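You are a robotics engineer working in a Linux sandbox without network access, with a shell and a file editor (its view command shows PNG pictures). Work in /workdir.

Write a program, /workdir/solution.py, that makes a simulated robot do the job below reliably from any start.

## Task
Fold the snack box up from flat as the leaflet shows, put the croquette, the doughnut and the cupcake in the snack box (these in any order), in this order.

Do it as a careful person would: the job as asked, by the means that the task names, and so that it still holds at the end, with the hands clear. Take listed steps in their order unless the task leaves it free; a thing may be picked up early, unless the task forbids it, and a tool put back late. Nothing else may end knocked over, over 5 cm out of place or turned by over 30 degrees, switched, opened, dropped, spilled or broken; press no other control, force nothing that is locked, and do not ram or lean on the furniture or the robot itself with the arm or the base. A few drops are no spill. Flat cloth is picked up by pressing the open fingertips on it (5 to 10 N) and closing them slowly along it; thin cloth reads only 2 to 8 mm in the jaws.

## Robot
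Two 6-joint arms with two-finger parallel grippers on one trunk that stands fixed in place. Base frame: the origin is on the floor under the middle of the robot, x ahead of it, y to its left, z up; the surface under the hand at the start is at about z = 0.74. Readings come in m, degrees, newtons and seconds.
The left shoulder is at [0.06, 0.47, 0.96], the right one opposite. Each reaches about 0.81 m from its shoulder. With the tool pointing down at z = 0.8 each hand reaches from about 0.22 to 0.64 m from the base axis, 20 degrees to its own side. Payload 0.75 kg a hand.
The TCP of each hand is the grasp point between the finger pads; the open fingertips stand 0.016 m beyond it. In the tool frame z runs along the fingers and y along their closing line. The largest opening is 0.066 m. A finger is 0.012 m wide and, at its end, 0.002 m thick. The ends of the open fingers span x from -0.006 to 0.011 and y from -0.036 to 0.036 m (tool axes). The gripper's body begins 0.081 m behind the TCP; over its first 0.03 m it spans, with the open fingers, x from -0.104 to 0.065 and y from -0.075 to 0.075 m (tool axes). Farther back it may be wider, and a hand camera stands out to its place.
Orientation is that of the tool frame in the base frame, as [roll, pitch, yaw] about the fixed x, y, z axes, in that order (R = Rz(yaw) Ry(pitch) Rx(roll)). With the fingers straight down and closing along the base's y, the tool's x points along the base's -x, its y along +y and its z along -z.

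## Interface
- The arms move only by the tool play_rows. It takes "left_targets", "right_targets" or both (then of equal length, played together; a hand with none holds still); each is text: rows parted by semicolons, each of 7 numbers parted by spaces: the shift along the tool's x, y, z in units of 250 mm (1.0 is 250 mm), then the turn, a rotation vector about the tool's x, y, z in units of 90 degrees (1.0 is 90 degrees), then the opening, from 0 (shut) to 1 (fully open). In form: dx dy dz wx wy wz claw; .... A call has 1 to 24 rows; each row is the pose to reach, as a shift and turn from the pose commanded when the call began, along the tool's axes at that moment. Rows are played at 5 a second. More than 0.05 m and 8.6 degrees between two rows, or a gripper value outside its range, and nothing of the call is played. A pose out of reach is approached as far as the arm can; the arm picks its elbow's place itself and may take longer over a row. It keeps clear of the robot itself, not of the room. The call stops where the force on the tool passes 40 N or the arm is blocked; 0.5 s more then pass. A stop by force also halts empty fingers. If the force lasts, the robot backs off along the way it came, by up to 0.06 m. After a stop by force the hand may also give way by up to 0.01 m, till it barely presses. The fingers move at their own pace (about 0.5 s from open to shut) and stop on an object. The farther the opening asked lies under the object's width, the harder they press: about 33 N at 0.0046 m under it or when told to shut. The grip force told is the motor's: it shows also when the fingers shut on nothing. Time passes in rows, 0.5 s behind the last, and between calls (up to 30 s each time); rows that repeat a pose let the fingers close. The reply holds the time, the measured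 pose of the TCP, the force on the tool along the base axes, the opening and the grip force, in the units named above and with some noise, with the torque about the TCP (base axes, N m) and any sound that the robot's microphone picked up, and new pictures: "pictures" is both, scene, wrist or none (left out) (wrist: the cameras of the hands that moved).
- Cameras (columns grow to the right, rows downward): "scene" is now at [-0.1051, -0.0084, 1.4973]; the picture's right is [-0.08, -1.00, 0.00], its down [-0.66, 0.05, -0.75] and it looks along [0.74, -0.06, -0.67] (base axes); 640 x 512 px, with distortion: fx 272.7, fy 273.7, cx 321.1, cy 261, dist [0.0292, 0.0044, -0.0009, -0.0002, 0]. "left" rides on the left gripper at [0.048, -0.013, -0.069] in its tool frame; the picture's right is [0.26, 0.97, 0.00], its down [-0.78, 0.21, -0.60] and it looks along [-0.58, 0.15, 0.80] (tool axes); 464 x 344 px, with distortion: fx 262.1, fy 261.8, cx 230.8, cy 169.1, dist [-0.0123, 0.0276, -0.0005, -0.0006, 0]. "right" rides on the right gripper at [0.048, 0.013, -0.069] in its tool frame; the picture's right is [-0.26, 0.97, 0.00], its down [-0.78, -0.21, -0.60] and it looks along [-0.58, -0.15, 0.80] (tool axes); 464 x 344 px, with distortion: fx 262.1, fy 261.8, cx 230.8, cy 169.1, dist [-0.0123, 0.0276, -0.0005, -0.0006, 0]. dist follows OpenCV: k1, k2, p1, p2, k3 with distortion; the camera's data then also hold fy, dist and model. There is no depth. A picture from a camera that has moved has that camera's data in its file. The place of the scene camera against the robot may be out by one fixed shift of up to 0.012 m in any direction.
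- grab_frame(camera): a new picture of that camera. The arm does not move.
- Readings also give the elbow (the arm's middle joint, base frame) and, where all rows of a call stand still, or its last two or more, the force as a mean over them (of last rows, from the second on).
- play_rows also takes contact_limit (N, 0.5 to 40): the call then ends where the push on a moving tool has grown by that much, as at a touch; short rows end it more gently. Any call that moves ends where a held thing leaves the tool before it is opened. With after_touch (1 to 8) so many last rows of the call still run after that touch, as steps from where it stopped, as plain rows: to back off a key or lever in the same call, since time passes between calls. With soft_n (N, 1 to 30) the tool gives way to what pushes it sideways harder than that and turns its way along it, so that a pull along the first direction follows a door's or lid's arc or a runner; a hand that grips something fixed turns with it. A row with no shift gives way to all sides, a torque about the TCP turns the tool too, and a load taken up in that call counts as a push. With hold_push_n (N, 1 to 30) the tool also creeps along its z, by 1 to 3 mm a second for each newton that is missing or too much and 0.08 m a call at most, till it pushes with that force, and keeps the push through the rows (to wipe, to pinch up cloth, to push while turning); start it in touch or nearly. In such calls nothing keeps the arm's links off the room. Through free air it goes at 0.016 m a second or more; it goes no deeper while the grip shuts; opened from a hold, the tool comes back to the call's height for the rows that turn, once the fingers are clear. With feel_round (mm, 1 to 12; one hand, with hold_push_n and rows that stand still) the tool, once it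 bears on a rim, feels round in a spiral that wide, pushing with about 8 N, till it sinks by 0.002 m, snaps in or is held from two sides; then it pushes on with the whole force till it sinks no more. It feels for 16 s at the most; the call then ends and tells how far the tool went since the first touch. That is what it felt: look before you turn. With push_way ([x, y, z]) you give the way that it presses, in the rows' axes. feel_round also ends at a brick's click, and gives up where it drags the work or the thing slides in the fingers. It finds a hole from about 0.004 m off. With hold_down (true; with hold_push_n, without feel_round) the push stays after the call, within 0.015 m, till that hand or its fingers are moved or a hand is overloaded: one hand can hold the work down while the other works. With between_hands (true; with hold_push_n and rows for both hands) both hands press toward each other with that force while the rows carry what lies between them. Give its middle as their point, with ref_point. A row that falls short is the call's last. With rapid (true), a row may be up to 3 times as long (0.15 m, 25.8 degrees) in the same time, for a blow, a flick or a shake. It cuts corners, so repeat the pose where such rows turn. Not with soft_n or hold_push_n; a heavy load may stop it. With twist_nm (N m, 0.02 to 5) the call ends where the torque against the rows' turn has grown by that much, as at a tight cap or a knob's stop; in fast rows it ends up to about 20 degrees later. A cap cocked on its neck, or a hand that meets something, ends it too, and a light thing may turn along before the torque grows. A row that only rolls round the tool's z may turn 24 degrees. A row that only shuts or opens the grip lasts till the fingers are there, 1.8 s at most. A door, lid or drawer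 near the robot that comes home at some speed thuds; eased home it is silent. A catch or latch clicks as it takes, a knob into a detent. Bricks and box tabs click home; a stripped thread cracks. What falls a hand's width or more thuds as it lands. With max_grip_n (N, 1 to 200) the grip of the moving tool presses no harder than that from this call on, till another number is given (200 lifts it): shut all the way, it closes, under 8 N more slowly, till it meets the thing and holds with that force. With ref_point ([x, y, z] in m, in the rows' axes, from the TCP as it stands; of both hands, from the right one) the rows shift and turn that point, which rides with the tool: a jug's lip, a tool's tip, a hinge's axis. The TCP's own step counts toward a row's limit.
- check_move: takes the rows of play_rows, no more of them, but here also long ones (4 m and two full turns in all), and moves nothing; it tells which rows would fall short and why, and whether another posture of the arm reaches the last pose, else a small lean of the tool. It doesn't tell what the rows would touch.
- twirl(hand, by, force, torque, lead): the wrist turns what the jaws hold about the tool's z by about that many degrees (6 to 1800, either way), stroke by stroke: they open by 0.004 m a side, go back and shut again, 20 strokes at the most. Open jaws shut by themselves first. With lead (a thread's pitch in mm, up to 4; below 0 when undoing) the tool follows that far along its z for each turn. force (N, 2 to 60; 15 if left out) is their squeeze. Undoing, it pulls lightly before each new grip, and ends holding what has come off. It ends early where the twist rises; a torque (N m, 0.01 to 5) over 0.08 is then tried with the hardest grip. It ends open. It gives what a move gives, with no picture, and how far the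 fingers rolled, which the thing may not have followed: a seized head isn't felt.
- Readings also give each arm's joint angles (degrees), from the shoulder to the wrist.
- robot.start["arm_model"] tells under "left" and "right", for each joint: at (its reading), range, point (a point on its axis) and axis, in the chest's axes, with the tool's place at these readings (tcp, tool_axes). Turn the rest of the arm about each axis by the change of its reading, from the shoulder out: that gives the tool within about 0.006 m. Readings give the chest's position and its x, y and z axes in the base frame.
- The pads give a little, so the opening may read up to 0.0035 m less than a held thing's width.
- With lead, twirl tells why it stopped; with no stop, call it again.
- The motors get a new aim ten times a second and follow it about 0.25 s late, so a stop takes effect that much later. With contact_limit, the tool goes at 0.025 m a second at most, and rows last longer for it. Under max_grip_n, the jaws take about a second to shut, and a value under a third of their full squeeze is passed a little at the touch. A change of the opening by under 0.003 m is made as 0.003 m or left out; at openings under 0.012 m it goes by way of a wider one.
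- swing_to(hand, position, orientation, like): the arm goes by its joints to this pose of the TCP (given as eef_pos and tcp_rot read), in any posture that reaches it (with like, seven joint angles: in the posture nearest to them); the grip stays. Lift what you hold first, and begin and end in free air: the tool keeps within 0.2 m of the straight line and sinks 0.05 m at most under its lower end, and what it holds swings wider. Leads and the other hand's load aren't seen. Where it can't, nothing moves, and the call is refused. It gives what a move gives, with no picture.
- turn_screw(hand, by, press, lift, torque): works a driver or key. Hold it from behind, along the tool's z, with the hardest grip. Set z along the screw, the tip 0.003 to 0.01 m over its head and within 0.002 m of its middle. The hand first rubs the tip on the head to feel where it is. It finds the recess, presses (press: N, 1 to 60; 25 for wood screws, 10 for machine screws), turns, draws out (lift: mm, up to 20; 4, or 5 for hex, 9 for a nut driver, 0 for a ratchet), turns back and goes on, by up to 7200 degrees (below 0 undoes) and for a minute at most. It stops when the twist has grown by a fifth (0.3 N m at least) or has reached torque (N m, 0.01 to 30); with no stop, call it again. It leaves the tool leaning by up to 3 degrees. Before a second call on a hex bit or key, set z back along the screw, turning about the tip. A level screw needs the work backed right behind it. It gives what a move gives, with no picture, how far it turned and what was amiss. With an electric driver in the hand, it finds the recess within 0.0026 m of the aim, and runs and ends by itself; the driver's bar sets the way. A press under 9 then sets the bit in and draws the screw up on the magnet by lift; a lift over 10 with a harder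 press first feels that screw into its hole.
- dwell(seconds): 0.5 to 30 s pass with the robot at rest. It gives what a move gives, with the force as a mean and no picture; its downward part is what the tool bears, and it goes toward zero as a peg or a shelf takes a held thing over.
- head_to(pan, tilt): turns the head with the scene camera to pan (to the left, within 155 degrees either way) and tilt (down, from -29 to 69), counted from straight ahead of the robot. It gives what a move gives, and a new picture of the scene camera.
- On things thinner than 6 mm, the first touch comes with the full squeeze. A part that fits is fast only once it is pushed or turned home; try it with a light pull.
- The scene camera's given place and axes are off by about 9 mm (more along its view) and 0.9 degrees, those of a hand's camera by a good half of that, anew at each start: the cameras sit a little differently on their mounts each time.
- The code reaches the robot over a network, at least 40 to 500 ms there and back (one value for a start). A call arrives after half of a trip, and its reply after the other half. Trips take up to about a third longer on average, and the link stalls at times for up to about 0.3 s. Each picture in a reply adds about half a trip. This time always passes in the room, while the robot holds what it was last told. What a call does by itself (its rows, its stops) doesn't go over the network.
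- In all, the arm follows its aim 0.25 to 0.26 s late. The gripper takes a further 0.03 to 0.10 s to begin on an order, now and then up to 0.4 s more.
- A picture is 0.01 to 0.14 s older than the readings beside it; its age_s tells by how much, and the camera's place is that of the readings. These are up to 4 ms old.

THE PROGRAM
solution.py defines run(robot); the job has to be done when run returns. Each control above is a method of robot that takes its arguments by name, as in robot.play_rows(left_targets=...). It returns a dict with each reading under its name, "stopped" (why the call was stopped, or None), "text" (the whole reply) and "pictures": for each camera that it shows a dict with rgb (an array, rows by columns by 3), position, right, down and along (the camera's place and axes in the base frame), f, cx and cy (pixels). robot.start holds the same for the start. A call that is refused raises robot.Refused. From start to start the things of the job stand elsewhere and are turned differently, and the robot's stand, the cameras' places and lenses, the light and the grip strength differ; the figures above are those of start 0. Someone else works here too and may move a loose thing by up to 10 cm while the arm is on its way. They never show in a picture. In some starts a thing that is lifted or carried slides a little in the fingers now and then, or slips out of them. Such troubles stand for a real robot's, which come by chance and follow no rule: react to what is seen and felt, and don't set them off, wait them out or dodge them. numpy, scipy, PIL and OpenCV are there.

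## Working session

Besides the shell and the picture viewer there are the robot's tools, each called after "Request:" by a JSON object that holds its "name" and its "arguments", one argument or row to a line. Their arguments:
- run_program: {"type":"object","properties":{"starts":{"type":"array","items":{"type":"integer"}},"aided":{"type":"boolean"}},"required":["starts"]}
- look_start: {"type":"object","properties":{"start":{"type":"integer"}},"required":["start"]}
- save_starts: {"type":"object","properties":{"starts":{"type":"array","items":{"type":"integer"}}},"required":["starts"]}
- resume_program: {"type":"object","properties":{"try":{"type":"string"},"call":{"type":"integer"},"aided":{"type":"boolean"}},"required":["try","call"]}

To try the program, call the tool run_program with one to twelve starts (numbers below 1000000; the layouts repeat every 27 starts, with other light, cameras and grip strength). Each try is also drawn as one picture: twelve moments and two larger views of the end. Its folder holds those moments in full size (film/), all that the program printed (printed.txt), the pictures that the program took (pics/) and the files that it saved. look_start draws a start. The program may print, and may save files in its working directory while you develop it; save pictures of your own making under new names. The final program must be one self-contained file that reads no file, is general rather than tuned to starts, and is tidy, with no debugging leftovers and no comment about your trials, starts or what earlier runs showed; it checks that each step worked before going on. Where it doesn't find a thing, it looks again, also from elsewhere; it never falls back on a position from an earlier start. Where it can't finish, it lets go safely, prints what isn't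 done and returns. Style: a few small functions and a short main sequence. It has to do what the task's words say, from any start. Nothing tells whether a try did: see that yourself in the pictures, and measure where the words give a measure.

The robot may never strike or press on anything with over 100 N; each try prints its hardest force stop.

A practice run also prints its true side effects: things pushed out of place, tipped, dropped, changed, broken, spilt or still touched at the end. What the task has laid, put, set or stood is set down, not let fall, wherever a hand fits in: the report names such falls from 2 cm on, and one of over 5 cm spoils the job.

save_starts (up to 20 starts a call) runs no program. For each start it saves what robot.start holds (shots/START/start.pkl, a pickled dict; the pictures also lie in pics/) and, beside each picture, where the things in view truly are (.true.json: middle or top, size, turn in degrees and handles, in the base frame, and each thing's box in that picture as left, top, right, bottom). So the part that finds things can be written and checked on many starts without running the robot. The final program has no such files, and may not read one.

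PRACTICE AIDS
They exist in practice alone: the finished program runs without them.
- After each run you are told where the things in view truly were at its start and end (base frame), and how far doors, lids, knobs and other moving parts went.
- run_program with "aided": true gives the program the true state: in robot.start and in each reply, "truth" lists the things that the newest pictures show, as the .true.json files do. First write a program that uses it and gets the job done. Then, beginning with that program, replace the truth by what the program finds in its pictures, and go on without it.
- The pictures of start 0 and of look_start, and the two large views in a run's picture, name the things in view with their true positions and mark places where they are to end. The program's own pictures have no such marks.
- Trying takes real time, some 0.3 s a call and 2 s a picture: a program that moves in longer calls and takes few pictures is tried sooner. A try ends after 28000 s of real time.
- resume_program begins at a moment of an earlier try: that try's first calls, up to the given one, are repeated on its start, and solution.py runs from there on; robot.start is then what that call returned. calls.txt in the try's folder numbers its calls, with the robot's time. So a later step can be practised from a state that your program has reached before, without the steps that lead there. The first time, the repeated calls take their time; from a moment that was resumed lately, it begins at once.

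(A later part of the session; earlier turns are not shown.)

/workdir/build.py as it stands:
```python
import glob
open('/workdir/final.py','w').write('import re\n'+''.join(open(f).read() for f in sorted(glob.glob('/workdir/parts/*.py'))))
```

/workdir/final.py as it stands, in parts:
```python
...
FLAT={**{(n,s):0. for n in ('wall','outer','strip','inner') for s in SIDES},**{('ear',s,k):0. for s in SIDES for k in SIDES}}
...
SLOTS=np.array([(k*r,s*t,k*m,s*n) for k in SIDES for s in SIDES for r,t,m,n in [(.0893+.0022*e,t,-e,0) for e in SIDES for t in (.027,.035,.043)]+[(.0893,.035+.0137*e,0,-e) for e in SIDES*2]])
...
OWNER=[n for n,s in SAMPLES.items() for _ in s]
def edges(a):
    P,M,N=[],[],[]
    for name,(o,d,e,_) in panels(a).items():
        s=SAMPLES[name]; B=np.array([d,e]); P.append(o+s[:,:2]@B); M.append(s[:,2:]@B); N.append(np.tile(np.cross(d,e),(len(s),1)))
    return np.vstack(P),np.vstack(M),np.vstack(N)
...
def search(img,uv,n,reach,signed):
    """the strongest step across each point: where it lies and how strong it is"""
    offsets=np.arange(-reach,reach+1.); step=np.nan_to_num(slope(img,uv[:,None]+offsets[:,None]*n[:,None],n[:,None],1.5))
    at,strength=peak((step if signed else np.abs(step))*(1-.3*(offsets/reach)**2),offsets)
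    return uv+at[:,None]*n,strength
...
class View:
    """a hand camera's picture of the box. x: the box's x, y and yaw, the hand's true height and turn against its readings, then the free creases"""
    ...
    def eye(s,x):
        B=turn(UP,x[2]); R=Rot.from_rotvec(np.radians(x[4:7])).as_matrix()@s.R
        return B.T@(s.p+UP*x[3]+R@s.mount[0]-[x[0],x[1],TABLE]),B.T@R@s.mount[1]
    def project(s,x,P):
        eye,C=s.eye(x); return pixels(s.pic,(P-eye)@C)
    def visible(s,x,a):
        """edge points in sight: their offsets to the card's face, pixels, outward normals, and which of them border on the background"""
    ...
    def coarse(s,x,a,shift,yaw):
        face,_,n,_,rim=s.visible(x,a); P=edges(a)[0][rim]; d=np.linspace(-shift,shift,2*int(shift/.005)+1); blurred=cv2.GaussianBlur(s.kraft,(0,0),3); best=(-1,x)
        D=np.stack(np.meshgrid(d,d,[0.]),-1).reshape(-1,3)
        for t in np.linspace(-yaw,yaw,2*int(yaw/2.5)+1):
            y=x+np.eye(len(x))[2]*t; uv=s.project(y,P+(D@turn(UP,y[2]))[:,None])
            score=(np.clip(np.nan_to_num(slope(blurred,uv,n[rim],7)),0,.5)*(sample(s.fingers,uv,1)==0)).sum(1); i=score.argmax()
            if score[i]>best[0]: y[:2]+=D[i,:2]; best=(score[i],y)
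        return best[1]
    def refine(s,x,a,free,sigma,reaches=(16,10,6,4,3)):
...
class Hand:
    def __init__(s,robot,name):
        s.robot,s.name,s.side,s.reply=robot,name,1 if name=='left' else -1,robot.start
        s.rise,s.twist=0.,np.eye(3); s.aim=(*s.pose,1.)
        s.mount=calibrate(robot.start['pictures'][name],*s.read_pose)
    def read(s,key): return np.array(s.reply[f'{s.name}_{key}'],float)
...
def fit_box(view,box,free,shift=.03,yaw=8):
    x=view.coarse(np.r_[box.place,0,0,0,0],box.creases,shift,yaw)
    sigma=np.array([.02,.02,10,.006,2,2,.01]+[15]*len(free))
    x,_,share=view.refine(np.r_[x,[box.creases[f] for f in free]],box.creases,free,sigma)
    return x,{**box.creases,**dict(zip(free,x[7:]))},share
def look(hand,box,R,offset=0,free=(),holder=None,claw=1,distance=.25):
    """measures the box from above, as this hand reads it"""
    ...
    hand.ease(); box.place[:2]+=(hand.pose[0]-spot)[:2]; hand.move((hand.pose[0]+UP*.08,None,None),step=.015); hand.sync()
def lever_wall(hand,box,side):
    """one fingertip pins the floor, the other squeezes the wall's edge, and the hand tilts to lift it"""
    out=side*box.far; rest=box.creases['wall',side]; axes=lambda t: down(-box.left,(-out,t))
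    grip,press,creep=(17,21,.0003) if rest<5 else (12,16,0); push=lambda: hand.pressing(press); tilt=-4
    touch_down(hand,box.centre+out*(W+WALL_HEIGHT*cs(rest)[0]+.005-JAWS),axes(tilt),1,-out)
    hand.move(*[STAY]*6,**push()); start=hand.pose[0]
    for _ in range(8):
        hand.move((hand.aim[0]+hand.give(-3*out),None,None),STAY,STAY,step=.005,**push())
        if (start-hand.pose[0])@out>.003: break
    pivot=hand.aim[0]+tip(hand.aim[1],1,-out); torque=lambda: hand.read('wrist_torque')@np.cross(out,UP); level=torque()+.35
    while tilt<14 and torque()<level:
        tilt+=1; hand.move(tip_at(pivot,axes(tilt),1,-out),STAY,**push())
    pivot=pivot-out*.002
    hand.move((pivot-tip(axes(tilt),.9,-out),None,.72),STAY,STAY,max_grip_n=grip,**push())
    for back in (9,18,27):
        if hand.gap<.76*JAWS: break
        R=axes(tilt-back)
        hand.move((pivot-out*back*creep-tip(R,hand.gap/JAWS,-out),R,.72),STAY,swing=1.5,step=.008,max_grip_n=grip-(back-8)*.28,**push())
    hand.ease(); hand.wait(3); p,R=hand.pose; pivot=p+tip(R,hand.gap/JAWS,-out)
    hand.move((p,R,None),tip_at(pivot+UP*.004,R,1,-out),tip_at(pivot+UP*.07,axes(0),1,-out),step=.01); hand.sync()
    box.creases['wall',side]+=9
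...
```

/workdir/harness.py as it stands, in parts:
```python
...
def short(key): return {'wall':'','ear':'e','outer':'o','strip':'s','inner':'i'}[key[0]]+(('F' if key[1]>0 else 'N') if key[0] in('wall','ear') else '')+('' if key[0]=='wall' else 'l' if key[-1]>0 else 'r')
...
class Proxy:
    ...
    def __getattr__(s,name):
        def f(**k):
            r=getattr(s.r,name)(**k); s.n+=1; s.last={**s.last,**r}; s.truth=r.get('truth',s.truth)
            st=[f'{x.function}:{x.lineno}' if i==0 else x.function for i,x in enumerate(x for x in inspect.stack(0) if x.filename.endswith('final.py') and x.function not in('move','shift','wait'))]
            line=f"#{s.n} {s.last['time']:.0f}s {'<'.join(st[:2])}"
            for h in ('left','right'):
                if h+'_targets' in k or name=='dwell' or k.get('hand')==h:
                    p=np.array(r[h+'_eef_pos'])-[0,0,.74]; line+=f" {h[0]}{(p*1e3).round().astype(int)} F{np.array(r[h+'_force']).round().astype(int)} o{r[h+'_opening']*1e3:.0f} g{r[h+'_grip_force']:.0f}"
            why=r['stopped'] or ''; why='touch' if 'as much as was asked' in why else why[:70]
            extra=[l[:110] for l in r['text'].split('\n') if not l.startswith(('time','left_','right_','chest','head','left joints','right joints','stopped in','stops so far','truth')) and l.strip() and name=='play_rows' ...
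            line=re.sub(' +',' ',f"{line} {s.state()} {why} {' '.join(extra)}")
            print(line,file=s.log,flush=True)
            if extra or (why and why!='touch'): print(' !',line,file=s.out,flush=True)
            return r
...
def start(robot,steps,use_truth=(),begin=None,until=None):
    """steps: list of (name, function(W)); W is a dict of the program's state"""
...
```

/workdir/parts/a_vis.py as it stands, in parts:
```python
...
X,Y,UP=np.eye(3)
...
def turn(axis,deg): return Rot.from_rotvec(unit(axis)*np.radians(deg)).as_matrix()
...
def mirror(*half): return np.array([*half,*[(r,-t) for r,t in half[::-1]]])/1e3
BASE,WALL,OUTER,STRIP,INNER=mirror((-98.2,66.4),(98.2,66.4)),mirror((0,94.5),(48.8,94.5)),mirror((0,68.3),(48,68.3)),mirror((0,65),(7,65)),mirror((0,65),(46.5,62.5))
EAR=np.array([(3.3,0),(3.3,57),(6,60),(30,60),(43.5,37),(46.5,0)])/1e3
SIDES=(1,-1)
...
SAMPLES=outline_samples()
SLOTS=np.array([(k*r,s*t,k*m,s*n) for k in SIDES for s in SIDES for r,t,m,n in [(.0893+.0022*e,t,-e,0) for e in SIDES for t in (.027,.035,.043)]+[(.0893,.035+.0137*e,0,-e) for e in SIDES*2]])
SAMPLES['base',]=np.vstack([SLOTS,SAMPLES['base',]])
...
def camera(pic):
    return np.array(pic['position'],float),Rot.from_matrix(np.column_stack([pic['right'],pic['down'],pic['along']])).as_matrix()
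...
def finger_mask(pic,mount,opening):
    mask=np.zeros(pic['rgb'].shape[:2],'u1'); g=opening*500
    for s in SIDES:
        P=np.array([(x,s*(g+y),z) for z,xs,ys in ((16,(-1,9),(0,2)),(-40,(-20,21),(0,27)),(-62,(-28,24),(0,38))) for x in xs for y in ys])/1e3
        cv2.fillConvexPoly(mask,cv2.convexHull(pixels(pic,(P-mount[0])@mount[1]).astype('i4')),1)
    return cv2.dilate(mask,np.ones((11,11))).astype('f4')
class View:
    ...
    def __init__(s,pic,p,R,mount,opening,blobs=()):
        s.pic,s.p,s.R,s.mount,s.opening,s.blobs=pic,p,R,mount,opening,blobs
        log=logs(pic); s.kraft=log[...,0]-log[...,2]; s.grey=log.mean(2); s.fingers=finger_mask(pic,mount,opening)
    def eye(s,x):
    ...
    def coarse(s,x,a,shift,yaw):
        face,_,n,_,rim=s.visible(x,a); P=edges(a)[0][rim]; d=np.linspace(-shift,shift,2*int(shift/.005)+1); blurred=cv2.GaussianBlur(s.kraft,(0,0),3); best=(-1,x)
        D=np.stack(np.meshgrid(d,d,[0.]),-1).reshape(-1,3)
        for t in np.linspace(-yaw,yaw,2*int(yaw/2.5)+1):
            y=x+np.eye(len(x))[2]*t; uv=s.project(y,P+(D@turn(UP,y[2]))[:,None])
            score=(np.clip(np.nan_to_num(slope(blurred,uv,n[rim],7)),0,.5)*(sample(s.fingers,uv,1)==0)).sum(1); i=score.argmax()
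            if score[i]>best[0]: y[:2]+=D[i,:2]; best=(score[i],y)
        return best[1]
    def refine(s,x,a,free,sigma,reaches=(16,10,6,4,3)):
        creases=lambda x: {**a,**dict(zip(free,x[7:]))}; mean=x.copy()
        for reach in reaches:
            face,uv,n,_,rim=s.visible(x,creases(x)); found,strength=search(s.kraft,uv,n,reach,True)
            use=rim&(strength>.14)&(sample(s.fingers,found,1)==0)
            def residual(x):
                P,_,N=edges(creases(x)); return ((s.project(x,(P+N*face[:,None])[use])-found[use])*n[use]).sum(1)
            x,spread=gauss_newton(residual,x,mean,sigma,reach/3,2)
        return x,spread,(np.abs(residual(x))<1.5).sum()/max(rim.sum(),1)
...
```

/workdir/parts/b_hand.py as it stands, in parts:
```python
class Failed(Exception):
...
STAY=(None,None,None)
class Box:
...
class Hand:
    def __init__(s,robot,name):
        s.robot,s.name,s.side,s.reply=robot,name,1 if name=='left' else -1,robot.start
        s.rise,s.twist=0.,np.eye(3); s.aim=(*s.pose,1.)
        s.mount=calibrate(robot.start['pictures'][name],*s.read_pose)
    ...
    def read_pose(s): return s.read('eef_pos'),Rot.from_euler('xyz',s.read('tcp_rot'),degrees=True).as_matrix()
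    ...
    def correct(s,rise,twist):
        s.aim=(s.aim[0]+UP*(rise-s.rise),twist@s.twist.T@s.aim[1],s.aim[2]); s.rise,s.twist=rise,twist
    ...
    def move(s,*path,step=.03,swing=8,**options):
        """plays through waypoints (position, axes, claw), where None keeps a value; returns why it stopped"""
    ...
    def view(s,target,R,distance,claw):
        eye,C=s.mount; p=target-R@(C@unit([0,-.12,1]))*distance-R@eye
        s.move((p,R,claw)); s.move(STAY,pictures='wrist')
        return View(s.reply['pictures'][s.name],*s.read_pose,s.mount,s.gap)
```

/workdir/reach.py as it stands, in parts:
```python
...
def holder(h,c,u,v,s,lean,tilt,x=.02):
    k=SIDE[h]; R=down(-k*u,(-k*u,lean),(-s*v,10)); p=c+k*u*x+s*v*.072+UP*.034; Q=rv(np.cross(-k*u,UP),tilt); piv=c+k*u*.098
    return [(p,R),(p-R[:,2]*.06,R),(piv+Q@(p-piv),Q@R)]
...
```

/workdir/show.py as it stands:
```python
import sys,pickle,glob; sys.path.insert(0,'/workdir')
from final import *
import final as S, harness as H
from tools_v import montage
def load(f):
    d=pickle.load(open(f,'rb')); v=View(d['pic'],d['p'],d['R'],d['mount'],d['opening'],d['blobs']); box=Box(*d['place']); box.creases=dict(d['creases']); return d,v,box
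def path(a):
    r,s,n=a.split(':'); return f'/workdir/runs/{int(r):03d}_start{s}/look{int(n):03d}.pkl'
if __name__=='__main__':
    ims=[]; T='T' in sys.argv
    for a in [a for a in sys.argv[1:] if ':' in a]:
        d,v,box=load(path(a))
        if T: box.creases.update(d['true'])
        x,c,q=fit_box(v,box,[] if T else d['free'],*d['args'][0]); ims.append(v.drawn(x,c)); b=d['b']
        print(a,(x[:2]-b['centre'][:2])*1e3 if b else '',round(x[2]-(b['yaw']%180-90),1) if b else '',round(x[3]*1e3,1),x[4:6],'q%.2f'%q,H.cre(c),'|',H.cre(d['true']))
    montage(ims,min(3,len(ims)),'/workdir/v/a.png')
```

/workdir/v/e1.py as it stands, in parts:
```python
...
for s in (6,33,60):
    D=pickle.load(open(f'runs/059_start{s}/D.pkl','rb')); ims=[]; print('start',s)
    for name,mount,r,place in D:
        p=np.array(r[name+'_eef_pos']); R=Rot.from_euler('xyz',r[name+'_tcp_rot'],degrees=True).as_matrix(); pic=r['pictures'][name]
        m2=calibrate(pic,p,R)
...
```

View /workdir/v/a.png

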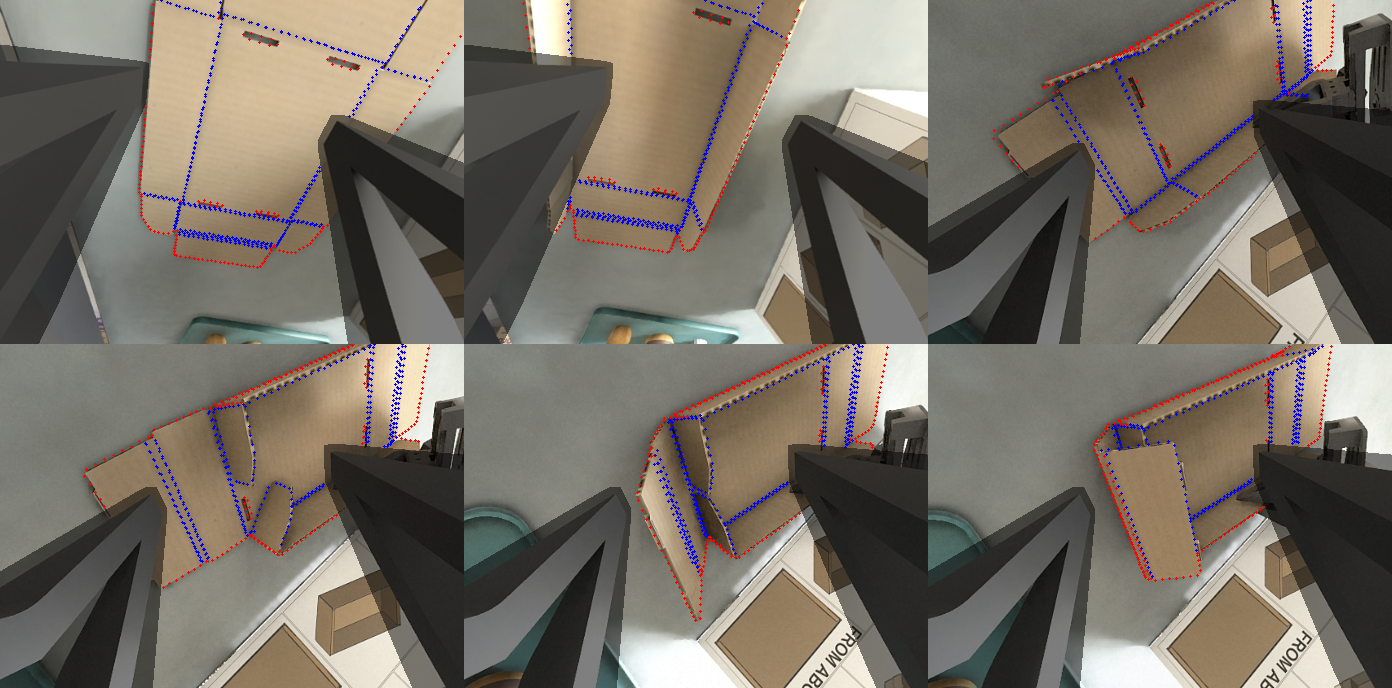

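```bash
cd /workdir && f(){ sed -n "$2" runs/060_start$1/log.txt | sed -e 's/<raise_wall//' -e 's/<lever_wall//' -e 's/lever_wall/lv/' -e 's/ [0-9]*s / /' -e 's/ y-\?[0-9]*\]/]/' | tr '\n' ';'; echo; echo; }; f 15 '18,32p'; f 15 '100,112p';  f 4 '118,141p'; f 4 '88,99p'; f 16 '74,97p'
```

```text
#15 settle:210<touch_down l[300 304 34] F[-1 -1 1] o66 g0 [364 255] ;#16 touch_down:245 l[300 304 22] F[0 2 5] o66 g0 [364 255] touch ;#17 lv:256 l[301 304 22] F[-7 5 22] o64 g0 [364 255] ;#18 lv:258 l[301 304 22] F[-9 6 23] o64 g0 [364 255] ;#19 lv:258 l[302 303 22] F[-9 7 22] o64 g0 [364 255] ;#20 lv:258 l[304 300 22] F[-8 7 22] o64 g0 [367 252] ;#21 lv:262 l[307 299 22] F[-4 3 16] o65 g0 [370 250] ;#22 lv:262 l[310 297 21] F[-5 6 25] o64 g0 [372 247] ;#23 lv:262 l[310 297 21] F[-3 6 22] o64 g0 [372 247] ;#24 lv:262 l[310 297 21] F[ 0 3 22] o66 g2 [372 247] ;#25 lv:264 l[309 297 20] F[-4 4 18] o49 g6 [373 246] ;#26 lv:269 l[310 297 20] F[-6 6 18] o49 g5 r[ 329 -299 259] F[0 0 0] o66 g0 [373 246] ;#27 lv:270 l[294 308 98] F[ 0 0 -2] o66 g0 [373 246] ;#28 view:221<look l[374 337 151] F[-3 0 0] o66 g0 [373 246] ;#29 view:221<look l[374 337 151] F[-2 1 -1] o66 g0 [373 246] ;

#93 settle:207<touch_down l[353 263 40] F[1 0 1] o66 g0 [409 214] N21 ;#94 settle:210<touch_down l[350 265 32] F[ 1 -1 2] o66 g0 [408 216 y-48 t5] N19 ;#95 settle:210<touch_down l[347 264 32] F[0 0 2] o66 g0 [406 217 y-47 t5] N18 ;#96 settle:210<touch_down l[347 264 32] F[ 1 -1 1] o66 g0 [406 217 y-47 t5] N18 ;#97 touch_down:245<pinch_wall l[348 264 22] F[ 1 -1 1] o66 g0 [405 218 y-47 t2] N4 touch ;#98 pinch_wall:275 l[351 262 21] F[-3 3 12] o66 g0 [409 215 y-47 t1] ;#99 pinch_wall:279 l[343 269 21] F[ 2 -2 2] o24 g0 [408 212 y-47 t8] N8 ;#100 pinch_wall:279 l[342 269 21] F[-6 4 11] o12 g1 [410 210 y-47 t8]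 N8 ;#101 pinch_wall:279 l[350 263 21] F[-6 5 13] o5 g1 [414 204 y-49 t8] N8 ;#102 pinch_wall:279 l[358 256 21] F[-8 8 16] o0 g26 [418 198 y-50 t9] N9 ;#103 pinch_wall:280 l[358 256 21] F[-8 7 14] o0 g25 [419 198 y-50 t9] N9 ;#104 let_go:292 l[350 263 104] F[ 0 0 -2] o66 g0 [415 196] N11 ;#105 view:221<look l[418 301 156] F[-3 2 0] o66 g0 [415 196] N11 ;

#109 settle:210<touch_down l[533 286 32] F[0 0 1] o66 g0 [455 286] N14 ;#110 settle:210<touch_down l[529 286 29] F[1 0 1] o66 g0 [455 286] N14 ;#111 settle:210<touch_down l[528 285 29] F[1 0 1] o66 g0 [455 286] N14 ;#112 touch_down:245 l[529 284 22] F[-1 0 3] o66 g0 [455 286] N14 touch ;#113 lv:256 l[532 283 22] F[-11 5 24] o66 g0 [457 285] N14 ;#114 lv:258 l[533 283 22] F[-4 3 20] o66 g0 [459 285] N14 ;#115 lv:258 l[533 283 22] F[-2 5 21] o66 g0 [459 284] N14 ;#116 lv:258 l[533 283 23] F[-1 6 21] o66 g0 [459 284] N14 ;#117 lv:258 l[532 283 23] F[ 2 6 20] o66 g0 [459 284] N14 ;#118 lv:258 l[532 283 23] F[ 4 8 20] o65 g0 [459 284] N14 ;#119 lv:258 l[532 282 24] F[ 6 9 21] o65 g0 [458 283] N14 ;#120 lv:258 l[525 271 23] F[ 7 6 17] o65 g0 [452 273] N14 ;#121 lv:262 l[523 270 23] F[ 3 7 20] o65 g0 [451 272] N14 ;#122 lv:262 l[524 270 23] F[ 2 9 21] o65 g0 [450 272] N14 ;#123 lv:262 l[523 269 22] F[ 1 8 22] o65 g0 [450 271] N14 ;#124 lv:262 l[524 269 22] F[ 2 7 22] o65 g0 [449 271] N14 ;#125 lv:262 l[524 269 21] F[ 2 7 21] o65 g0 [449 271] N14 ;#126 lv:262 l[524 269 20] F[ 1 8 22] o65 g0 [449 270] N14 ;#127 lv:262 l[524 269 20] F[ 1 8 22] o65 g0 [449 270] N14 ;#128 lv:262 l[524 268 19] F[ 3 8 21] o65 g0 [449 270] N14 ;#129 lv:262 l[524 268 19] F[-3 9 23] o66 g0 [449 270] N14 ;#130 lv:264 l[525 266 19] F[ 9 2 18] o49 g6 [446 268] N15 ;#131 lv:269 l[525 266 19] F[ 8 3 19] o49 g5 r[ 331 -301 262] F[ 1 -1 0] o66 g0 [446 268] N15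 ;#132 lv:270 l[517 281 67] F[ 0 0 -2] o66 g0 [436 272] N15 ;

#82 touch_down:244<pinch_wall l[384 203 96] F[-1 3 0] o66 g0 [465 255] N14 ;#83 settle:207<touch_down l[392 198 43] F[2 0 1] o66 g0 [465 255] N14 ;#84 settle:210<touch_down l[385 203 30] F[1 0 2] o66 g0 [465 255] N14 ;#85 settle:210<touch_down l[383 205 28] F[-1 1 0] o66 g0 [465 255] N14 ;#86 settle:210<touch_down l[383 206 28] F[0 1 0] o66 g0 [465 255] N14 ;#87 touch_down:245<pinch_wall l[384 207 20] F[-1 -1 2] o66 g0 [465 255] N14 touch ;#88 pinch_wall:275 l[384 206 20] F[-7 5 14] o66 g0 [465 255] N14 ;#89 pinch_wall:279 l[384 202 27] F[ 4 -1 5] o26 g13 [468 254] N23 ;#90 pinch_wall:279 l[379 204 33] F[ 0 -1 0] o18 g20 [464 255] N31 ;#91 pinch_wall:279 l[383 209 39] F[-2 0 0] o14 g23 [467 260] N37 ;#92 pinch_wall:279 l[397 211 38] F[-6 2 10] o13 g29 [482 263] N36 ;#93 pinch_wall:280 l[398 211 38] F[-6 2 9] o13 g29 [482 263] N36 ;

#67 touch_down:245 l[499 269 21] F[-1 1 3] o66 g0 [414 269] N85 eNl-8 touch ;#68 lv:256 l[501 268 21] F[-10 5 23] o66 g0 [415 268] N85 eNl-8 ;#69 lv:258 l[501 268 21] F[-5 3 21] o66 g0 [416 268] N85 eNl-8 ;#70 lv:258 l[501 268 22] F[-3 5 22] o66 g0 [416 267] N85 eNl-8 ;#71 lv:258 l[501 268 22] F[-1 6 20] o66 g0 [416 267] N85 eNl-8 ;#72 lv:258 l[501 269 22] F[ 2 8 21] o66 g0 [416 267] N85 eNl-8 ;#73 lv:258 l[500 269 22] F[ 2 8 20] o66 g0 [416 267] N85 eNl-8 ;#74 lv:258 l[496 261 23] F[ 6 7 20] o65 g0 [412 259] N85 eNl-8 ;#75 lv:262 l[496 259 22] F[ 3 7 21] o65 g0 [411 258] N85 eNl-8 ;#76 lv:262 l[495 258 22] F[ 1 9 21] o65 g0 [411 257] N85 eNl-8 ;#77 lv:262 l[495 258 22] F[ 2 8 21] o65 g0 [411 257] N85 eNl-8 ;#78 lv:262 l[496 258 21] F[ 2 8 21] o65 g0 [411 257] N85 eNl-8 ;#79 lv:262 l[495 258 21] F[ 2 7 21] o65 g0 [411 257] N85 eNl-8 ;#80 lv:262 l[496 257 20] F[ 2 7 22] o66 g0 [410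 257] N85 eNl-8 ;#81 lv:262 l[496 257 20] F[ 2 7 22] o66 g0 [410 257] N85 eNl-8 ;#82 lv:262 l[496 257 19] F[ 2 7 22] o66 g0 [410 256] N85 eNl-8 ;#83 lv:262 l[497 257 19] F[ 2 8 22] o66 g0 [410 256] N85 eNl-8 ;#84 lv:262 l[497 257 18] F[ 2 7 21] o66 g0 [410 256] N85 eNl-8 ;#85 lv:262 l[497 256 19] F[-3 9 22] o66 g0 [410 256] N85 eNl-8 ;#86 lv:264 l[498 256 18] F[ 9 4 18] o56 g16 [411 256] N85 eNl-8 ;#87 lv:268 l[495 257 22] F[ 9 4 23] o56 g15 [410 256] F12 N85 eNl-8 ;#88 lv:268 l[491 258 26] F[ 9 6 24] o55 g12 [410 255] F23 N85 eNl-8 ;#89 lv:268 l[487 256 27] F[-2 -1 1] o54 g0 [406 253] F7 N85 eNl-8 stopped in row 5 (left hand): the force on the tool passed its limit a ;#90 lv:269 l[487 256 27] F[-1 0 0] o54 g0 r[ 328 -298 260] F[-1 1 -1] o66 g0 [406 253] F7 N85 eNl-8 ;
```

```bash
cd /workdir
cat > v/e3.py <<'E'
import sys; sys.path.insert(0,'/workdir')
from final import *
import pickle
np.set_printoptions(precision=1,suppress=True,linewidth=200)
res=[]; 
for s in (6,33,60):
  for i,(name,mount,r,place) in enumerate(pickle.load(open(f'runs/059_start{s}/D.pkl','rb'))):
    p=np.array(r[name+'_eef_pos']); R=Rot.from_euler('xyz',r[name+'_tcp_rot'],degrees=True).as_matrix(); pic=r['pictures'][name]
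    v=View(pic,p,R,mount,.066); x=v.coarse(np.r_[place,0,0,0,0],FLAT,.03,5); x,sp,q=v.refine(x,FLAT,[],np.array([.02,.02,10,.01,4,4,.01]))
    if q<.65: continue
    face,uv,n,ok,rim=v.visible(x,FLAT); found,st=search(v.kraft,uv,n,4,True); P,M,N=edges(FLAT); eye=v.eye(x)[0]
    scale=((v.project(x,P+M*1e-3)-v.project(x,P))*n).sum(1); d=((found-uv)*n).sum(1)
    for j in np.where(rim)[0]: res.append((j,d[j],d[j]/scale[j],st[j],face[j]>0))
res=np.array(res); P,M,N=edges(FLAT); groups={}
for j,d,mm,st,top in res:
    j=int(j); key=('slot' if j<len(SLOTS) else OWNER[j-len(SLOTS)][0],tuple((M[j,:2]*np.sign(P[j,:2])).round(1)),bool(top)); groups.setdefault(key,[]).append((d,mm,st))
for k in sorted(groups):
    g=np.array(groups[k]); u=g[g[:,2]>.14]
    if len(u)>8: print(k[0],np.array(k[1]),'top' if k[2] else 'bot',len(g),len(u),'px %.2f mm %.2f sd %.2f st %.2f'%(np.median(u[:,0]),np.median(u[:,1]),u[:,0].std(),np.median(g[:,2])))
E
python3 v/e3.py
```

```text
base [0. 1.] top 44 33 px 0.77 mm 1.65 sd 0.58 st 0.17
base [ 1. -0.] top 1294 1285 px -0.08 mm -0.13 sd 0.16 st 0.26
ear [0. 1.] bot 155 152 px 0.61 mm 0.67 sd 0.69 st 0.25
ear [-0.  1.] top 154 146 px 0.62 mm 0.73 sd 0.76 st 0.25
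ear [0.9 0.5] bot 207 207 px 0.54 mm 0.69 sd 0.51 st 0.25
ear [0.9 0.5] top 45 44 px 0.37 mm 0.41 sd 0.74 st 0.24
ear [1.  0.1] bot 288 285 px 0.29 mm 0.39 sd 0.32 st 0.26
ear [1.  0.1] top 32 32 px 0.30 mm 0.24 sd 0.39 st 0.25
inner [1. 0.] bot 238 237 px -0.06 mm -0.05 sd 0.24 st 0.26
inner [1. 0.] top 242 238 px 0.06 mm 0.04 sd 0.24 st 0.26
outer [0. 1.] top 13 11 px 1.06 mm 2.20 sd 0.36 st 0.17
outer [ 1. -0.] bot 42 37 px -0.27 mm -0.24 sd 0.64 st 0.20
outer [1. 0.] top 47 33 px -0.72 mm -0.64 sd 0.54 st 0.15
slot [-1.  0.] bot 376 128 px 1.62 mm 1.46 sd 1.13 st 0.07
slot [ 0. -1.] bot 559 177 px 0.55 mm 0.40 sd 0.90 st 0.07
slot [0. 1.] bot 569 167 px 1.32 mm 0.94 sd 0.83 st 0.07
slot [1. 0.] bot 398 114 px 2.86 mm 2.17 sd 1.11 st 0.04
strip [-0.  1.] bot 515 485 px -0.15 mm -0.37 sd 1.08 st 0.25
strip [-0.  1.] top 539 529 px -0.27 mm -0.62 sd 0.95 st 0.26
strip [1.  0.1] bot 368 364 px -0.66 mm -0.79 sd 0.43 st 0.25
strip [1.  0.1] top 555 550 px -0.62 mm -0.64 sd 0.44 st 0.25
wall [-1.  0.] bot 38 24 px 0.44 mm 0.40 sd 0.49 st 0.19
wall [-1. -0.] top 25 23 px 0.45 mm 0.38 sd 0.68 st 0.19
wall [-0.  1.] bot 151 145 px 0.11 mm 0.14 sd 0.61 st 0.26
wall [-0.  1.] top 140 134 px 0.27 mm 0.41 sd 0.55 st 0.26
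wall [0.9 0.5] bot 79 79 px 0.11 mm 0.14 sd 0.73 st 0.25
wall [0.9 0.5] top 141 141 px 0.23 mm 0.35 sd 0.34 st 0.27
wall [1.  0.1] bot 56 53 px 0.12 mm 0.15 sd 0.40 st 0.25
wall [1.  0.1] top 289 289 px 0.18 mm 0.23 sd 0.32 st 0.26
```

```bash
cd /workdir && python3 - <<'E'
s=open('parts/a_vis.py').read()
s=s.replace("face,uv,n,_,rim=s.visible(x,creases(x)); found,strength=search(s.kraft,uv,n,reach,True)","face,uv,n,_,rim=s.visible(x,creases(x)); found,strength=search(s.kraft,uv,n,reach,True); k=len(SLOTS); found[:k],strength[:k]=search(s.grey,uv[:k],n[:k],reach,True)")
open('parts/a_vis.py','w').write(s)
s=open('v/e3.py').read()
s=s.replace("OWNER[j-len(SLOTS)]","OWNER[j]").replace("P,M,N=edges(FLAT); eye","k=len(SLOTS); found[:k],st[:k]=search(v.grey,uv[:k],n[:k],4,True); P,M,N=edges(FLAT); eye")
open('v/e3.py','w').write(s)
E
python3 build.py; python3 v/e3.py
```

```text
ear [-1.  0.] bot 37 23 px 0.39 mm 0.41 sd 0.49 st 0.18
ear [-1. -0.] top 27 24 px 0.43 mm 0.32 sd 0.52 st 0.19
ear [-0.  1.] bot 274 274 px 0.35 mm 0.48 sd 0.59 st 0.26
ear [-0.  1.] top 250 250 px 0.30 mm 0.38 sd 0.48 st 0.26
ear [0.9 0.5] bot 298 298 px 0.34 mm 0.50 sd 0.50 st 0.25
ear [0.9 0.5] top 185 185 px 0.18 mm 0.28 sd 0.58 st 0.26
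ear [1.  0.1] bot 361 356 px 0.27 mm 0.32 sd 0.39 st 0.26
ear [1.  0.1] top 321 320 px 0.23 mm 0.25 sd 0.38 st 0.26
inner [-0.  1.] bot 514 488 px -0.31 mm -0.92 sd 1.14 st 0.25
inner [-0.  1.] top 586 575 px -0.38 mm -0.99 sd 0.90 st 0.25
inner [1.  0.1] bot 375 368 px -0.68 mm -0.79 sd 0.40 st 0.25
inner [1.  0.1] top 590 584 px -0.77 mm -0.77 sd 0.45 st 0.25
outer [0. 1.] bot 40 38 px 0.33 mm 1.34 sd 0.91 st 0.20
outer [0. 1.] top 49 44 px 1.26 mm 2.39 sd 0.98 st 0.17
slot [-1.  0.] bot 396 306 px -0.13 mm -0.14 sd 0.48 st 0.60
slot [ 0. -1.] bot 592 558 px -0.29 mm -0.27 sd 0.94 st 0.57
slot [0. 1.] bot 605 583 px 0.47 mm 0.47 sd 0.60 st 0.56
slot [1. 0.] bot 418 336 px 0.28 mm 0.30 sd 0.49 st 0.47
strip [0. 1.] top 15 13 px 0.72 mm 1.58 sd 0.36 st 0.18
strip [ 1. -0.] bot 43 39 px -0.23 mm -0.25 sd 0.57 st 0.21
strip [1. 0.] top 52 35 px -0.66 mm -0.74 sd 0.43 st 0.17
wall [0. 1.] top 55 37 px 0.92 mm 1.70 sd 0.79 st 0.17
wall [1. 0.] bot 238 236 px -0.14 mm -0.10 sd 0.23 st 0.26
wall [1. 0.] top 1574 1568 px -0.09 mm -0.14 sd 0.21 st 0.26
```

```bash
cd /workdir && python3 - <<'E'
s=open('parts/a_vis.py').read()
s=s.replace("mirror((0,65),(46.5,62.5))","mirror((0,64.3),(45.7,61.7))").replace("(48.8,94.5)","(48.7,94.5)")
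s=s.replace("EAR=np.array([(3.3,0),(3.3,57),(6,60),(30,60),(43.5,37),(46.5,0)])/1e3","EAR=np.array([(3,0),(3,57.3),(5.8,60.4),(30.2,60.4),(43.8,37.1),(46.8,0)])/1e3").replace(".0893",".089").replace(".035+.0137",".0348+.0137")
open('parts/a_vis.py','w').write(s)
E
python3 build.py; cat > v/e4.py <<'E'
import sys,glob; sys.path.insert(0,'/workdir')
from show import *
for f in sorted(sum([glob.glob(f'/workdir/runs/{a}/look*.pkl') for a in sys.argv[1:]],[])):
    d,v,box=load(f); b=d['b']
    if not d['free']: continue
    for k,a in d['true'].items(): box.creases[k]=a+(5 if k in d['free'] else 0)
    x,c,q=fit_box(v,box,d['free'],.06,8)
    print(f[14:-4].replace('_start','').replace('/look',':'),'q%.2f'%q,' '.join(f"{H.short(k)}{c[k]:.0f}/{d['true'].get(k,np.nan):.0f}" for k in d['free']),end=' | ')
E
python3 v/e4.py '060*'
```

```text
06015:012 q0.92 F2/0 N-5/0 | 06015:029 q0.91 F2/0 N-5/0 | 06015:047 q0.91 F2/0 N-5/0 | 06015:070 q0.94 F0/0 N19/16 | 06015:091 q0.94 F-0/0 N24/21 | 06015:106 q0.90 F1/0 N10/11 | 06015:108 q0.94 F-0/0 N12/11 | 06016:014 q0.88 F-1/0 N-1/0 | 06016:038 q0.89 F-1/0 N19/17 | 06016:061 q0.86 F-3/1 N86/85 | 06016:093 q0.83 F5/7 N85/85 | 06016:122 q0.82 F18/17 N84/84 | 06016:138 q0.88 F77/74 N86/84 | 06016:156 q0.89 F94/93 N81/84 | 06016:182 q0.92 F95/93 N76/81 eFr141/133 eNr80/86 | 06016:211 q0.94 F94/92 N89/81 or49/49 | 06016:229 q0.96 F91/92 N74/85 or46/52 sr29/55 ir63/35 | 0604:014 q0.90 F-2/0 N-1/0 | 0604:036 q0.89 F-1/0 N-1/0 | 0604:060 q0.91 F-1/0 N12/12 | 0604:081 q0.91 F-1/0 N14/14 | 0604:106 q0.88 F-1/1 N15/14 | 0604:134 q0.90 F-3/0 N16/15 | 0604:161 q0.87 F-4/0 N18/15 | 0604:184 q0.90 F-4/0 N17/15 | 0604:209 q0.91 F-4/0 N16/15 | 0604:234 q0.89 F-3/0 N17/15 | 0604:257 q0.89 F-4/0 N17/15 | 0604:279 q0.90 F-4/0 N17/15 | 
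```

```bash
cd /workdir && python3 - <<'E'
s=open('parts/a_vis.py').read()
s=s.replace("s.fingers=finger_mask(pic,mount,opening)","s.fingers=0*s.grey if opening is None else finger_mask(pic,mount,opening)")
s=s.replace("d=np.linspace(-shift,shift,2*int(shift/.005)+1)","d=np.linspace(-shift,shift,2*int(shift/.016/np.linalg.norm(s.eye(x)[0]))+1)")
open('parts/a_vis.py','w').write(s)
E
cat > parts/c_look.py <<'E'
def say(*words): print(*words)
def scene_view(pic,hands=()):
    eye,C=camera(pic); return View(pic,eye,np.eye(3),(np.zeros(3),C),None,[b for hand in hands for b in hand.blobs()])
def fit_box(view,box,free,shift=.03,yaw=8):
    x=view.coarse(np.r_[box.place,0,0,0,0],box.creases,shift,yaw); tilt=.4 if view.opening is None else 2.5
    sigma=np.array([.02,.02,10,.006,tilt,tilt,.01]+[15]*len(free))
    x,_,share=view.refine(np.r_[x,[box.creases[f] for f in free]],box.creases,free,sigma,(6,4,3,2) if view.opening is None else (16,10,6,4,3))
    return x,{**box.creases,**dict(zip(free,x[7:]))},share
def find_blank(robot):
    box=Box(.42,.1,0)
    for pan in (None,10,-10):
        reply=robot.grab_frame(camera='scene') if pan is None else robot.head_to(pan=pan,tilt=50)
        x,_,share=fit_box(scene_view(reply['pictures']['scene']),box,[],.3,90)
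        if share>.5: return Box(*x[:3])
    raise Failed('the flat box is not to be seen')
def look(hand,box,R,offset=0,free=(),holder=None,claw=1,distance=.25):
    """measures the box from above, as this hand reads it"""
    for extra,shift,yaw in ((0,.03,8),(.05,.12,30)):
        view=hand.view(box.centre+offset,R,distance+extra,claw); view.blobs=holder.blobs() if holder else []
        x,creases,share=fit_box(view,box,free,shift,yaw)
        if share<.6: continue
        box.place,box.creases=x[:3].copy(),creases; spin=0
        seen,_,share=fit_box(scene_view(hand.reply['pictures']['scene'],[h for h in (hand,holder) if h]),box,[],.035,10)
        if share>.5: spin=seen[2]-x[2]
        box.place=np.r_[(view.p+turn(UP,spin)@(box.centre-view.p))[:2],x[2]+spin]; hand.spin+=spin
        hand.correct(x[3],turn(UP,spin)@Rot.from_rotvec(np.radians(x[4:7])).as_matrix()@view.R@hand.read_pose[1].T)
        return view
    raise Failed('the box is not to be seen')
E
python3 - <<'E'
s=open('/workdir/parts/b_hand.py').read()
s=s.replace("s.rise,s.twist=0.,np.eye(3);","s.rise,s.spin,s.twist=0.,0.,np.eye(3);")
s=s.replace("""s.move(STAY,pictures='wrist')
        return View(s.reply['pictures'][s.name],*s.read_pose,s.mount,s.gap)""","""s.move(STAY,pictures='both'); p,R=s.read_pose
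        return View(s.reply['pictures'][s.name],p,turn(UP,s.spin)@R,s.mount,s.gap)
    def blobs(s):
        \"\"\"balls that cover the gripper, for what it hides\"\"\"
        p,R=s.pose; return [(p-R[:,2]*back,size) for back,size in ((0,.015+s.gap/2),(.03,.025+s.gap/2),(.06,.04+s.gap/2),(.13,.095),(.2,.06))]""")
open('/workdir/parts/b_hand.py','w').write(s)
E
python3 build.py; cat > v/e5.py <<'E'
import sys,glob,json,time; sys.path.insert(0,'/workdir')
from show import *
for n in range(27):
    s=pickle.load(open(f'shots/{n}/start.pkl','rb')); b=[t for f in glob.glob(f'shots/{n}/pics/*.true.json') for t in json.load(open(f))['things'] if t['name']=='snack box'][0]
    t=time.time(); v=scene_view(s['pictures']['scene']); x,_,q=fit_box(v,Box(.42,.1,0),[],.3,90)
    print(n,((x[:2]-b['centre'][:2])*1e3).round(),'%.1f q%.2f'%(x[2]-(b['yaw']%180-90),q),end=' | ')
print(time.time()-t)
E
python3 v/e5.py
```

```text
0 [ 10. -16.] 0.2 q0.73 | 1 [ 15. -17.] 0.4 q0.80 | 2 [-2.  8.] -0.2 q0.80 | 3 [5. 1.] 0.3 q0.72 | 4 [6. 6.] 0.4 q0.84 | 5 [12. -6.] 0.1 q0.77 | 6 [ -2. -15.] -0.9 q0.81 | 7 [-13. -16.] -1.1 q0.65 | 8 [ 2. -4.] 0.6 q0.82 | 9 [ -0. -16.] 0.1 q0.82 | 10 [14.  9.] -0.5 q0.81 | 11 [-19.  -9.] 0.0 q0.81 | 12 [ 2. 11.] -0.2 q0.80 | 13 [ -7. -11.] -0.2 q0.81 | 14 [ 5. 13.] -0.2 q0.81 | 15 [ 8. 12.] -0.8 q0.65 | 16 [-6. -4.] 0.1 q0.83 | 17 [29. 21.] 0.2 q0.79 | 18 [-4.  4.] 0.9 q0.81 | 19 [  3. -10.] 0.9 q0.80 | 20 [11.  9.] 0.2 q0.80 | 21 [ 2. -1.] 0.4 q0.67 | 22 [16. -6.] -0.1 q0.80 | 23 [ 3. -3.] 0.0 q0.81 | 24 [-4. -4.] 0.0 q0.65 | 25 [ -0. -10.] 0.4 q0.76 | 26 [-2. -2.] -0.4 q0.79 | 3.283892869949341
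```

```bash
cd /workdir && f(){ grep '^#' runs/$1/log.txt | sed -n "$2" | sed -e 's/<[a-z_]*//' -e 's/ [0-9]*s / /' -e 's/eNl-8//' ; }; f 060_start16 '157,180p' | cut -c1-100; f 060_start16 '202,228p' | cut -c1-110
```

```text
#157 fold_ear:317 r[281 24 93] F[0 1 1] o0 g24 [389 157 y-3] F93 N84 eNr-8 
#158 settle:207 r[281 23 73] F[1 1 2] o0 g25 [389 157 y-3] F93 N84 eNr-8 
#159 settle:210 r[277 22 67] F[1 1 2] o0 g25 [389 157 y-3] F93 N84 eNr-8 
#160 settle:207 r[275 20 16] F[0 1 1] o0 g24 [389 157 y-3] F93 N84 eNr-8 
#161 settle:210 r[274 18 14] F[-1 -3 1] o0 g24 [389 157 y-3] F93 N84 eNr-8 
#162 settle:210 r[276 19 15] F[-2 -3 0] o0 g24 [390 157 y-3] F93 N84 eNr-8 
#163 settle:210 r[275 21 16] F[-1 -1 0] o0 g24 [390 157 y-3] F93 N84 eNr-8 
#164 fold_ear:318 r[356 57 19] F[-2 -5 1] o0 g24 [390 157 y-3] F93 N87 eNr89 
#165 fold_ear:318 r[340 92 19] F[-3 -5 2] o0 g24 [390 157 y-3] F93 N82 eNr146 
#166 fold_ear:318 l[460 181 32] F[-3 2 10] o2 g33 r[340 93 18] F[-1 -4 1] o0 g24 [390 157 y-3] F93 N
#167 fold_ear:319 r[348 10 68] F[ 3 4 -2] o0 g24 [390 155 y-2] F93 N81 eNr86 
#168 fold_ear:317 r[474 40 88] F[-6 -5 0] o0 g25 [390 155 y-2] F93 N81 eNr86 
#169 settle:207 r[477 42 73] F[1 1 2] o0 g24 [390 155 y-2] F93 N81 eNr86 
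#170 settle:210 r[478 40 68] F[0 0 1] o0 g24 [390 155 y-2] F93 N81 eNr86 
#171 settle:210 r[477 36 62] F[-5 -5 0] o0 g24 [390 155 y-2] F93 N81 eNr86 
#172 settle:210 r[479 37 64] F[-3 -3 0] o0 g24 [390 155 y-2] F93 N81 eNr86 
#173 settle:207 r[480 37 16] F[-6 -4 1] o0 g24 [390 155 y-2] F93 N81 eNr86 
#174 settle:210 r[480 39 17] F[0 0 0] o0 g24 [390 155 y-2] F93 N81 eNr86 
#175 settle:210 r[479 37 13] F[ 4 4 -2] o0 g24 [390 155 y-2] F93 N81 eNr86 
#176 settle:210 r[478 36 12] F[ 2 3 -1] o0 g25 [390 155 y-2] F93 N81 eNr86 
#177 fold_ear:318 r[405 51 23] F[-3 -8 2] o0 g25 [390 155 y-3] F92 N81 eFr86 eNr86 
#178 fold_ear:318 r[413 94 24] F[-5 -6 2] o0 g24 [390 155 y-3] F92 N81 eFr152 eNr86 
#179 fold_ear:318 l[460 180 32] F[-2 1 11] o2 g33 r[413 95 24] F[-4 -5 1] o0 g24 [390 155 y-3] F93 N
#180 fold_ear:319 r[406 9 73] F[ 3 4 -3] o0 g24 [390 155 y-3] F93 N81 eFr133 eNr86 
#202 carry:284 l[464 185 32] F[ 2 -1 0] o2 g33 [394 160 y-2] F92 N81 or49 sr4 eFr90 eNr86 
#203 settle:207 l[494 117 34] F[-3 3 2] o2 g33 [423 98 y-7 t1] F92 N81 or49 sr4 eFr90 eNr86 
#204 settle:210 l[494 116 34] F[-3 3 1] o2 g33 [423 97 y-7 t1] F92 N81 or50 sr4 eFr90 eNr86 
#205 settle:210 l[493 116 36] F[-1 4 -2] o2 g33 [422 96 y-7 t1] F92 N81 or51 sr4 eFr89 eNr85 
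#206 settle:210 l[493 116 36] F[ 2 2 -2] o2 g33 [422 96 y-7 t1] F92 N81 or51 sr4 eFr89 eNr85 
#207 carry:284 l[494 114 36] F[-2 5 1] o2 g33 [423 94 y-7 t1] F92 N81 or52 sr4 eFr89 eNr85 
#208 steady:311 l[494 111 34] F[-3 6 -1] o2 g33 [422 92 y-7 t1] F92 N81 or53 sr5 eFr89 eNr85 
#209 steady:311 l[497 108 32] F[-5 6 10] o2 g33 [425 89 y-8] F92 N81 or53 sr5 eFr89 eNr85 
#210 view:221 r[326 -54 134] F[ 2 2 -1] o66 g0 [426 86 y-7] F92 N81 or49 sr4 eFr89 eNr85 
#211 view:221 r[326 -55 133] F[ 2 2 -1] o66 g0 [426 85 y-7] F92 N81 or49 sr4 eFr89 eNr85 
#212 roll_end:333 r[ 403 -125 64] F[-2 -1 1] o50 g0 [426 85 y-7] F92 N81 or49 sr4 eFr89 eNr85 
#213 settle:207 r[ 404 -104 52] F[-2 -2 1] o50 g0 [426 85 y-7] F92 N81 or49 sr4 eFr89 eNr85 
#214 settle:210 r[ 405 -100 41] F[-3 -2 1] o50 g0 [426 84 y-7] F92 N81 or49 sr4 eFr89 eNr85 
#215 settle:210 r[ 404 -100 40] F[-2 -2 1] o50 g0 [426 84 y-7] F92 N81 or49 sr4 eFr89 eNr85 
#216 follow:215 r[404 -73 45] F[-3 -3 1] o50 g0 [426 84 y-7] F92 N81 or62 sr5 eFr89 eNr85 
#217 follow:215 r[405 -53 52] F[-2 -4 0] o50 g0 [426 84 y-7] F92 N81 or76 sr5 ir2 eFr89 eNr86 
#218 follow:215 r[406 -35 55] F[-3 -6 1] o50 g0 [427 84 y-7] F92 N81 or91 sr9 ir3 eFr90 eNr90 
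#219 follow:215 r[410 -29 55] F[ -6 -12 2] o49 g0 [427 84 y-7] F92 N81 or91 sr32 ir9 eFr90 eNr92 
#220 follow:215 r[411 -11 58] F[-1 -7 3] o50 g0 [427 84 y-7] F92 N82 or91 sr57 ir10 eFr90 eNr93 
#221 follow:215 r[406 -1 53] F[-1 -6 4] o47 g0 [427 84 y-7] F92 N82 or90 sr69 ir23 eFr90 eNr93 
#222 follow:215 r[399 3 43] F[-1 -4 3] o41 g1 [427 84 y-7] F92 N83 or88 sr76 ir46 eFr90 eNr91 
#223 follow:215 r[401 2 33] F[-3 -7 5] o29 g2 [427 84 y-7] F92 N86 or90 sr99 ir48 eFr90 eNr92 
#224 follow:215 r[402 1 32] F[ -8 -14 14] o23 g12 [427 84 y-8] F92 N86 or90 sr98 ir58 eFr90 eNr90 
#225 follow:215 r[406 6 32] F[-10 -18 20] o21 g28 [432 89 y-8] F92 N86 or90 sr95 ir64 eFr90 eNr90 
#226 roll_end:334 l[504 109 32] F[-3 7 11] o2 g33 r[406 6 32] F[-10 -16 20] o21 g28 [432 89 y-8] F92 N86 or90 
#227 let_go:292 r[397 4 75] F[ 0 -1 -1] o26 g0 [425 81 y-8] F91 N85 or75 sr62 ir36 eFr90 eNr88 
#228 view:221 r[328 -47 141] F[ 3 4 -1] o66 g0 [425 81 y-8] F92 N85 or52 sr55 ir35 eFr89 eNr86 
```

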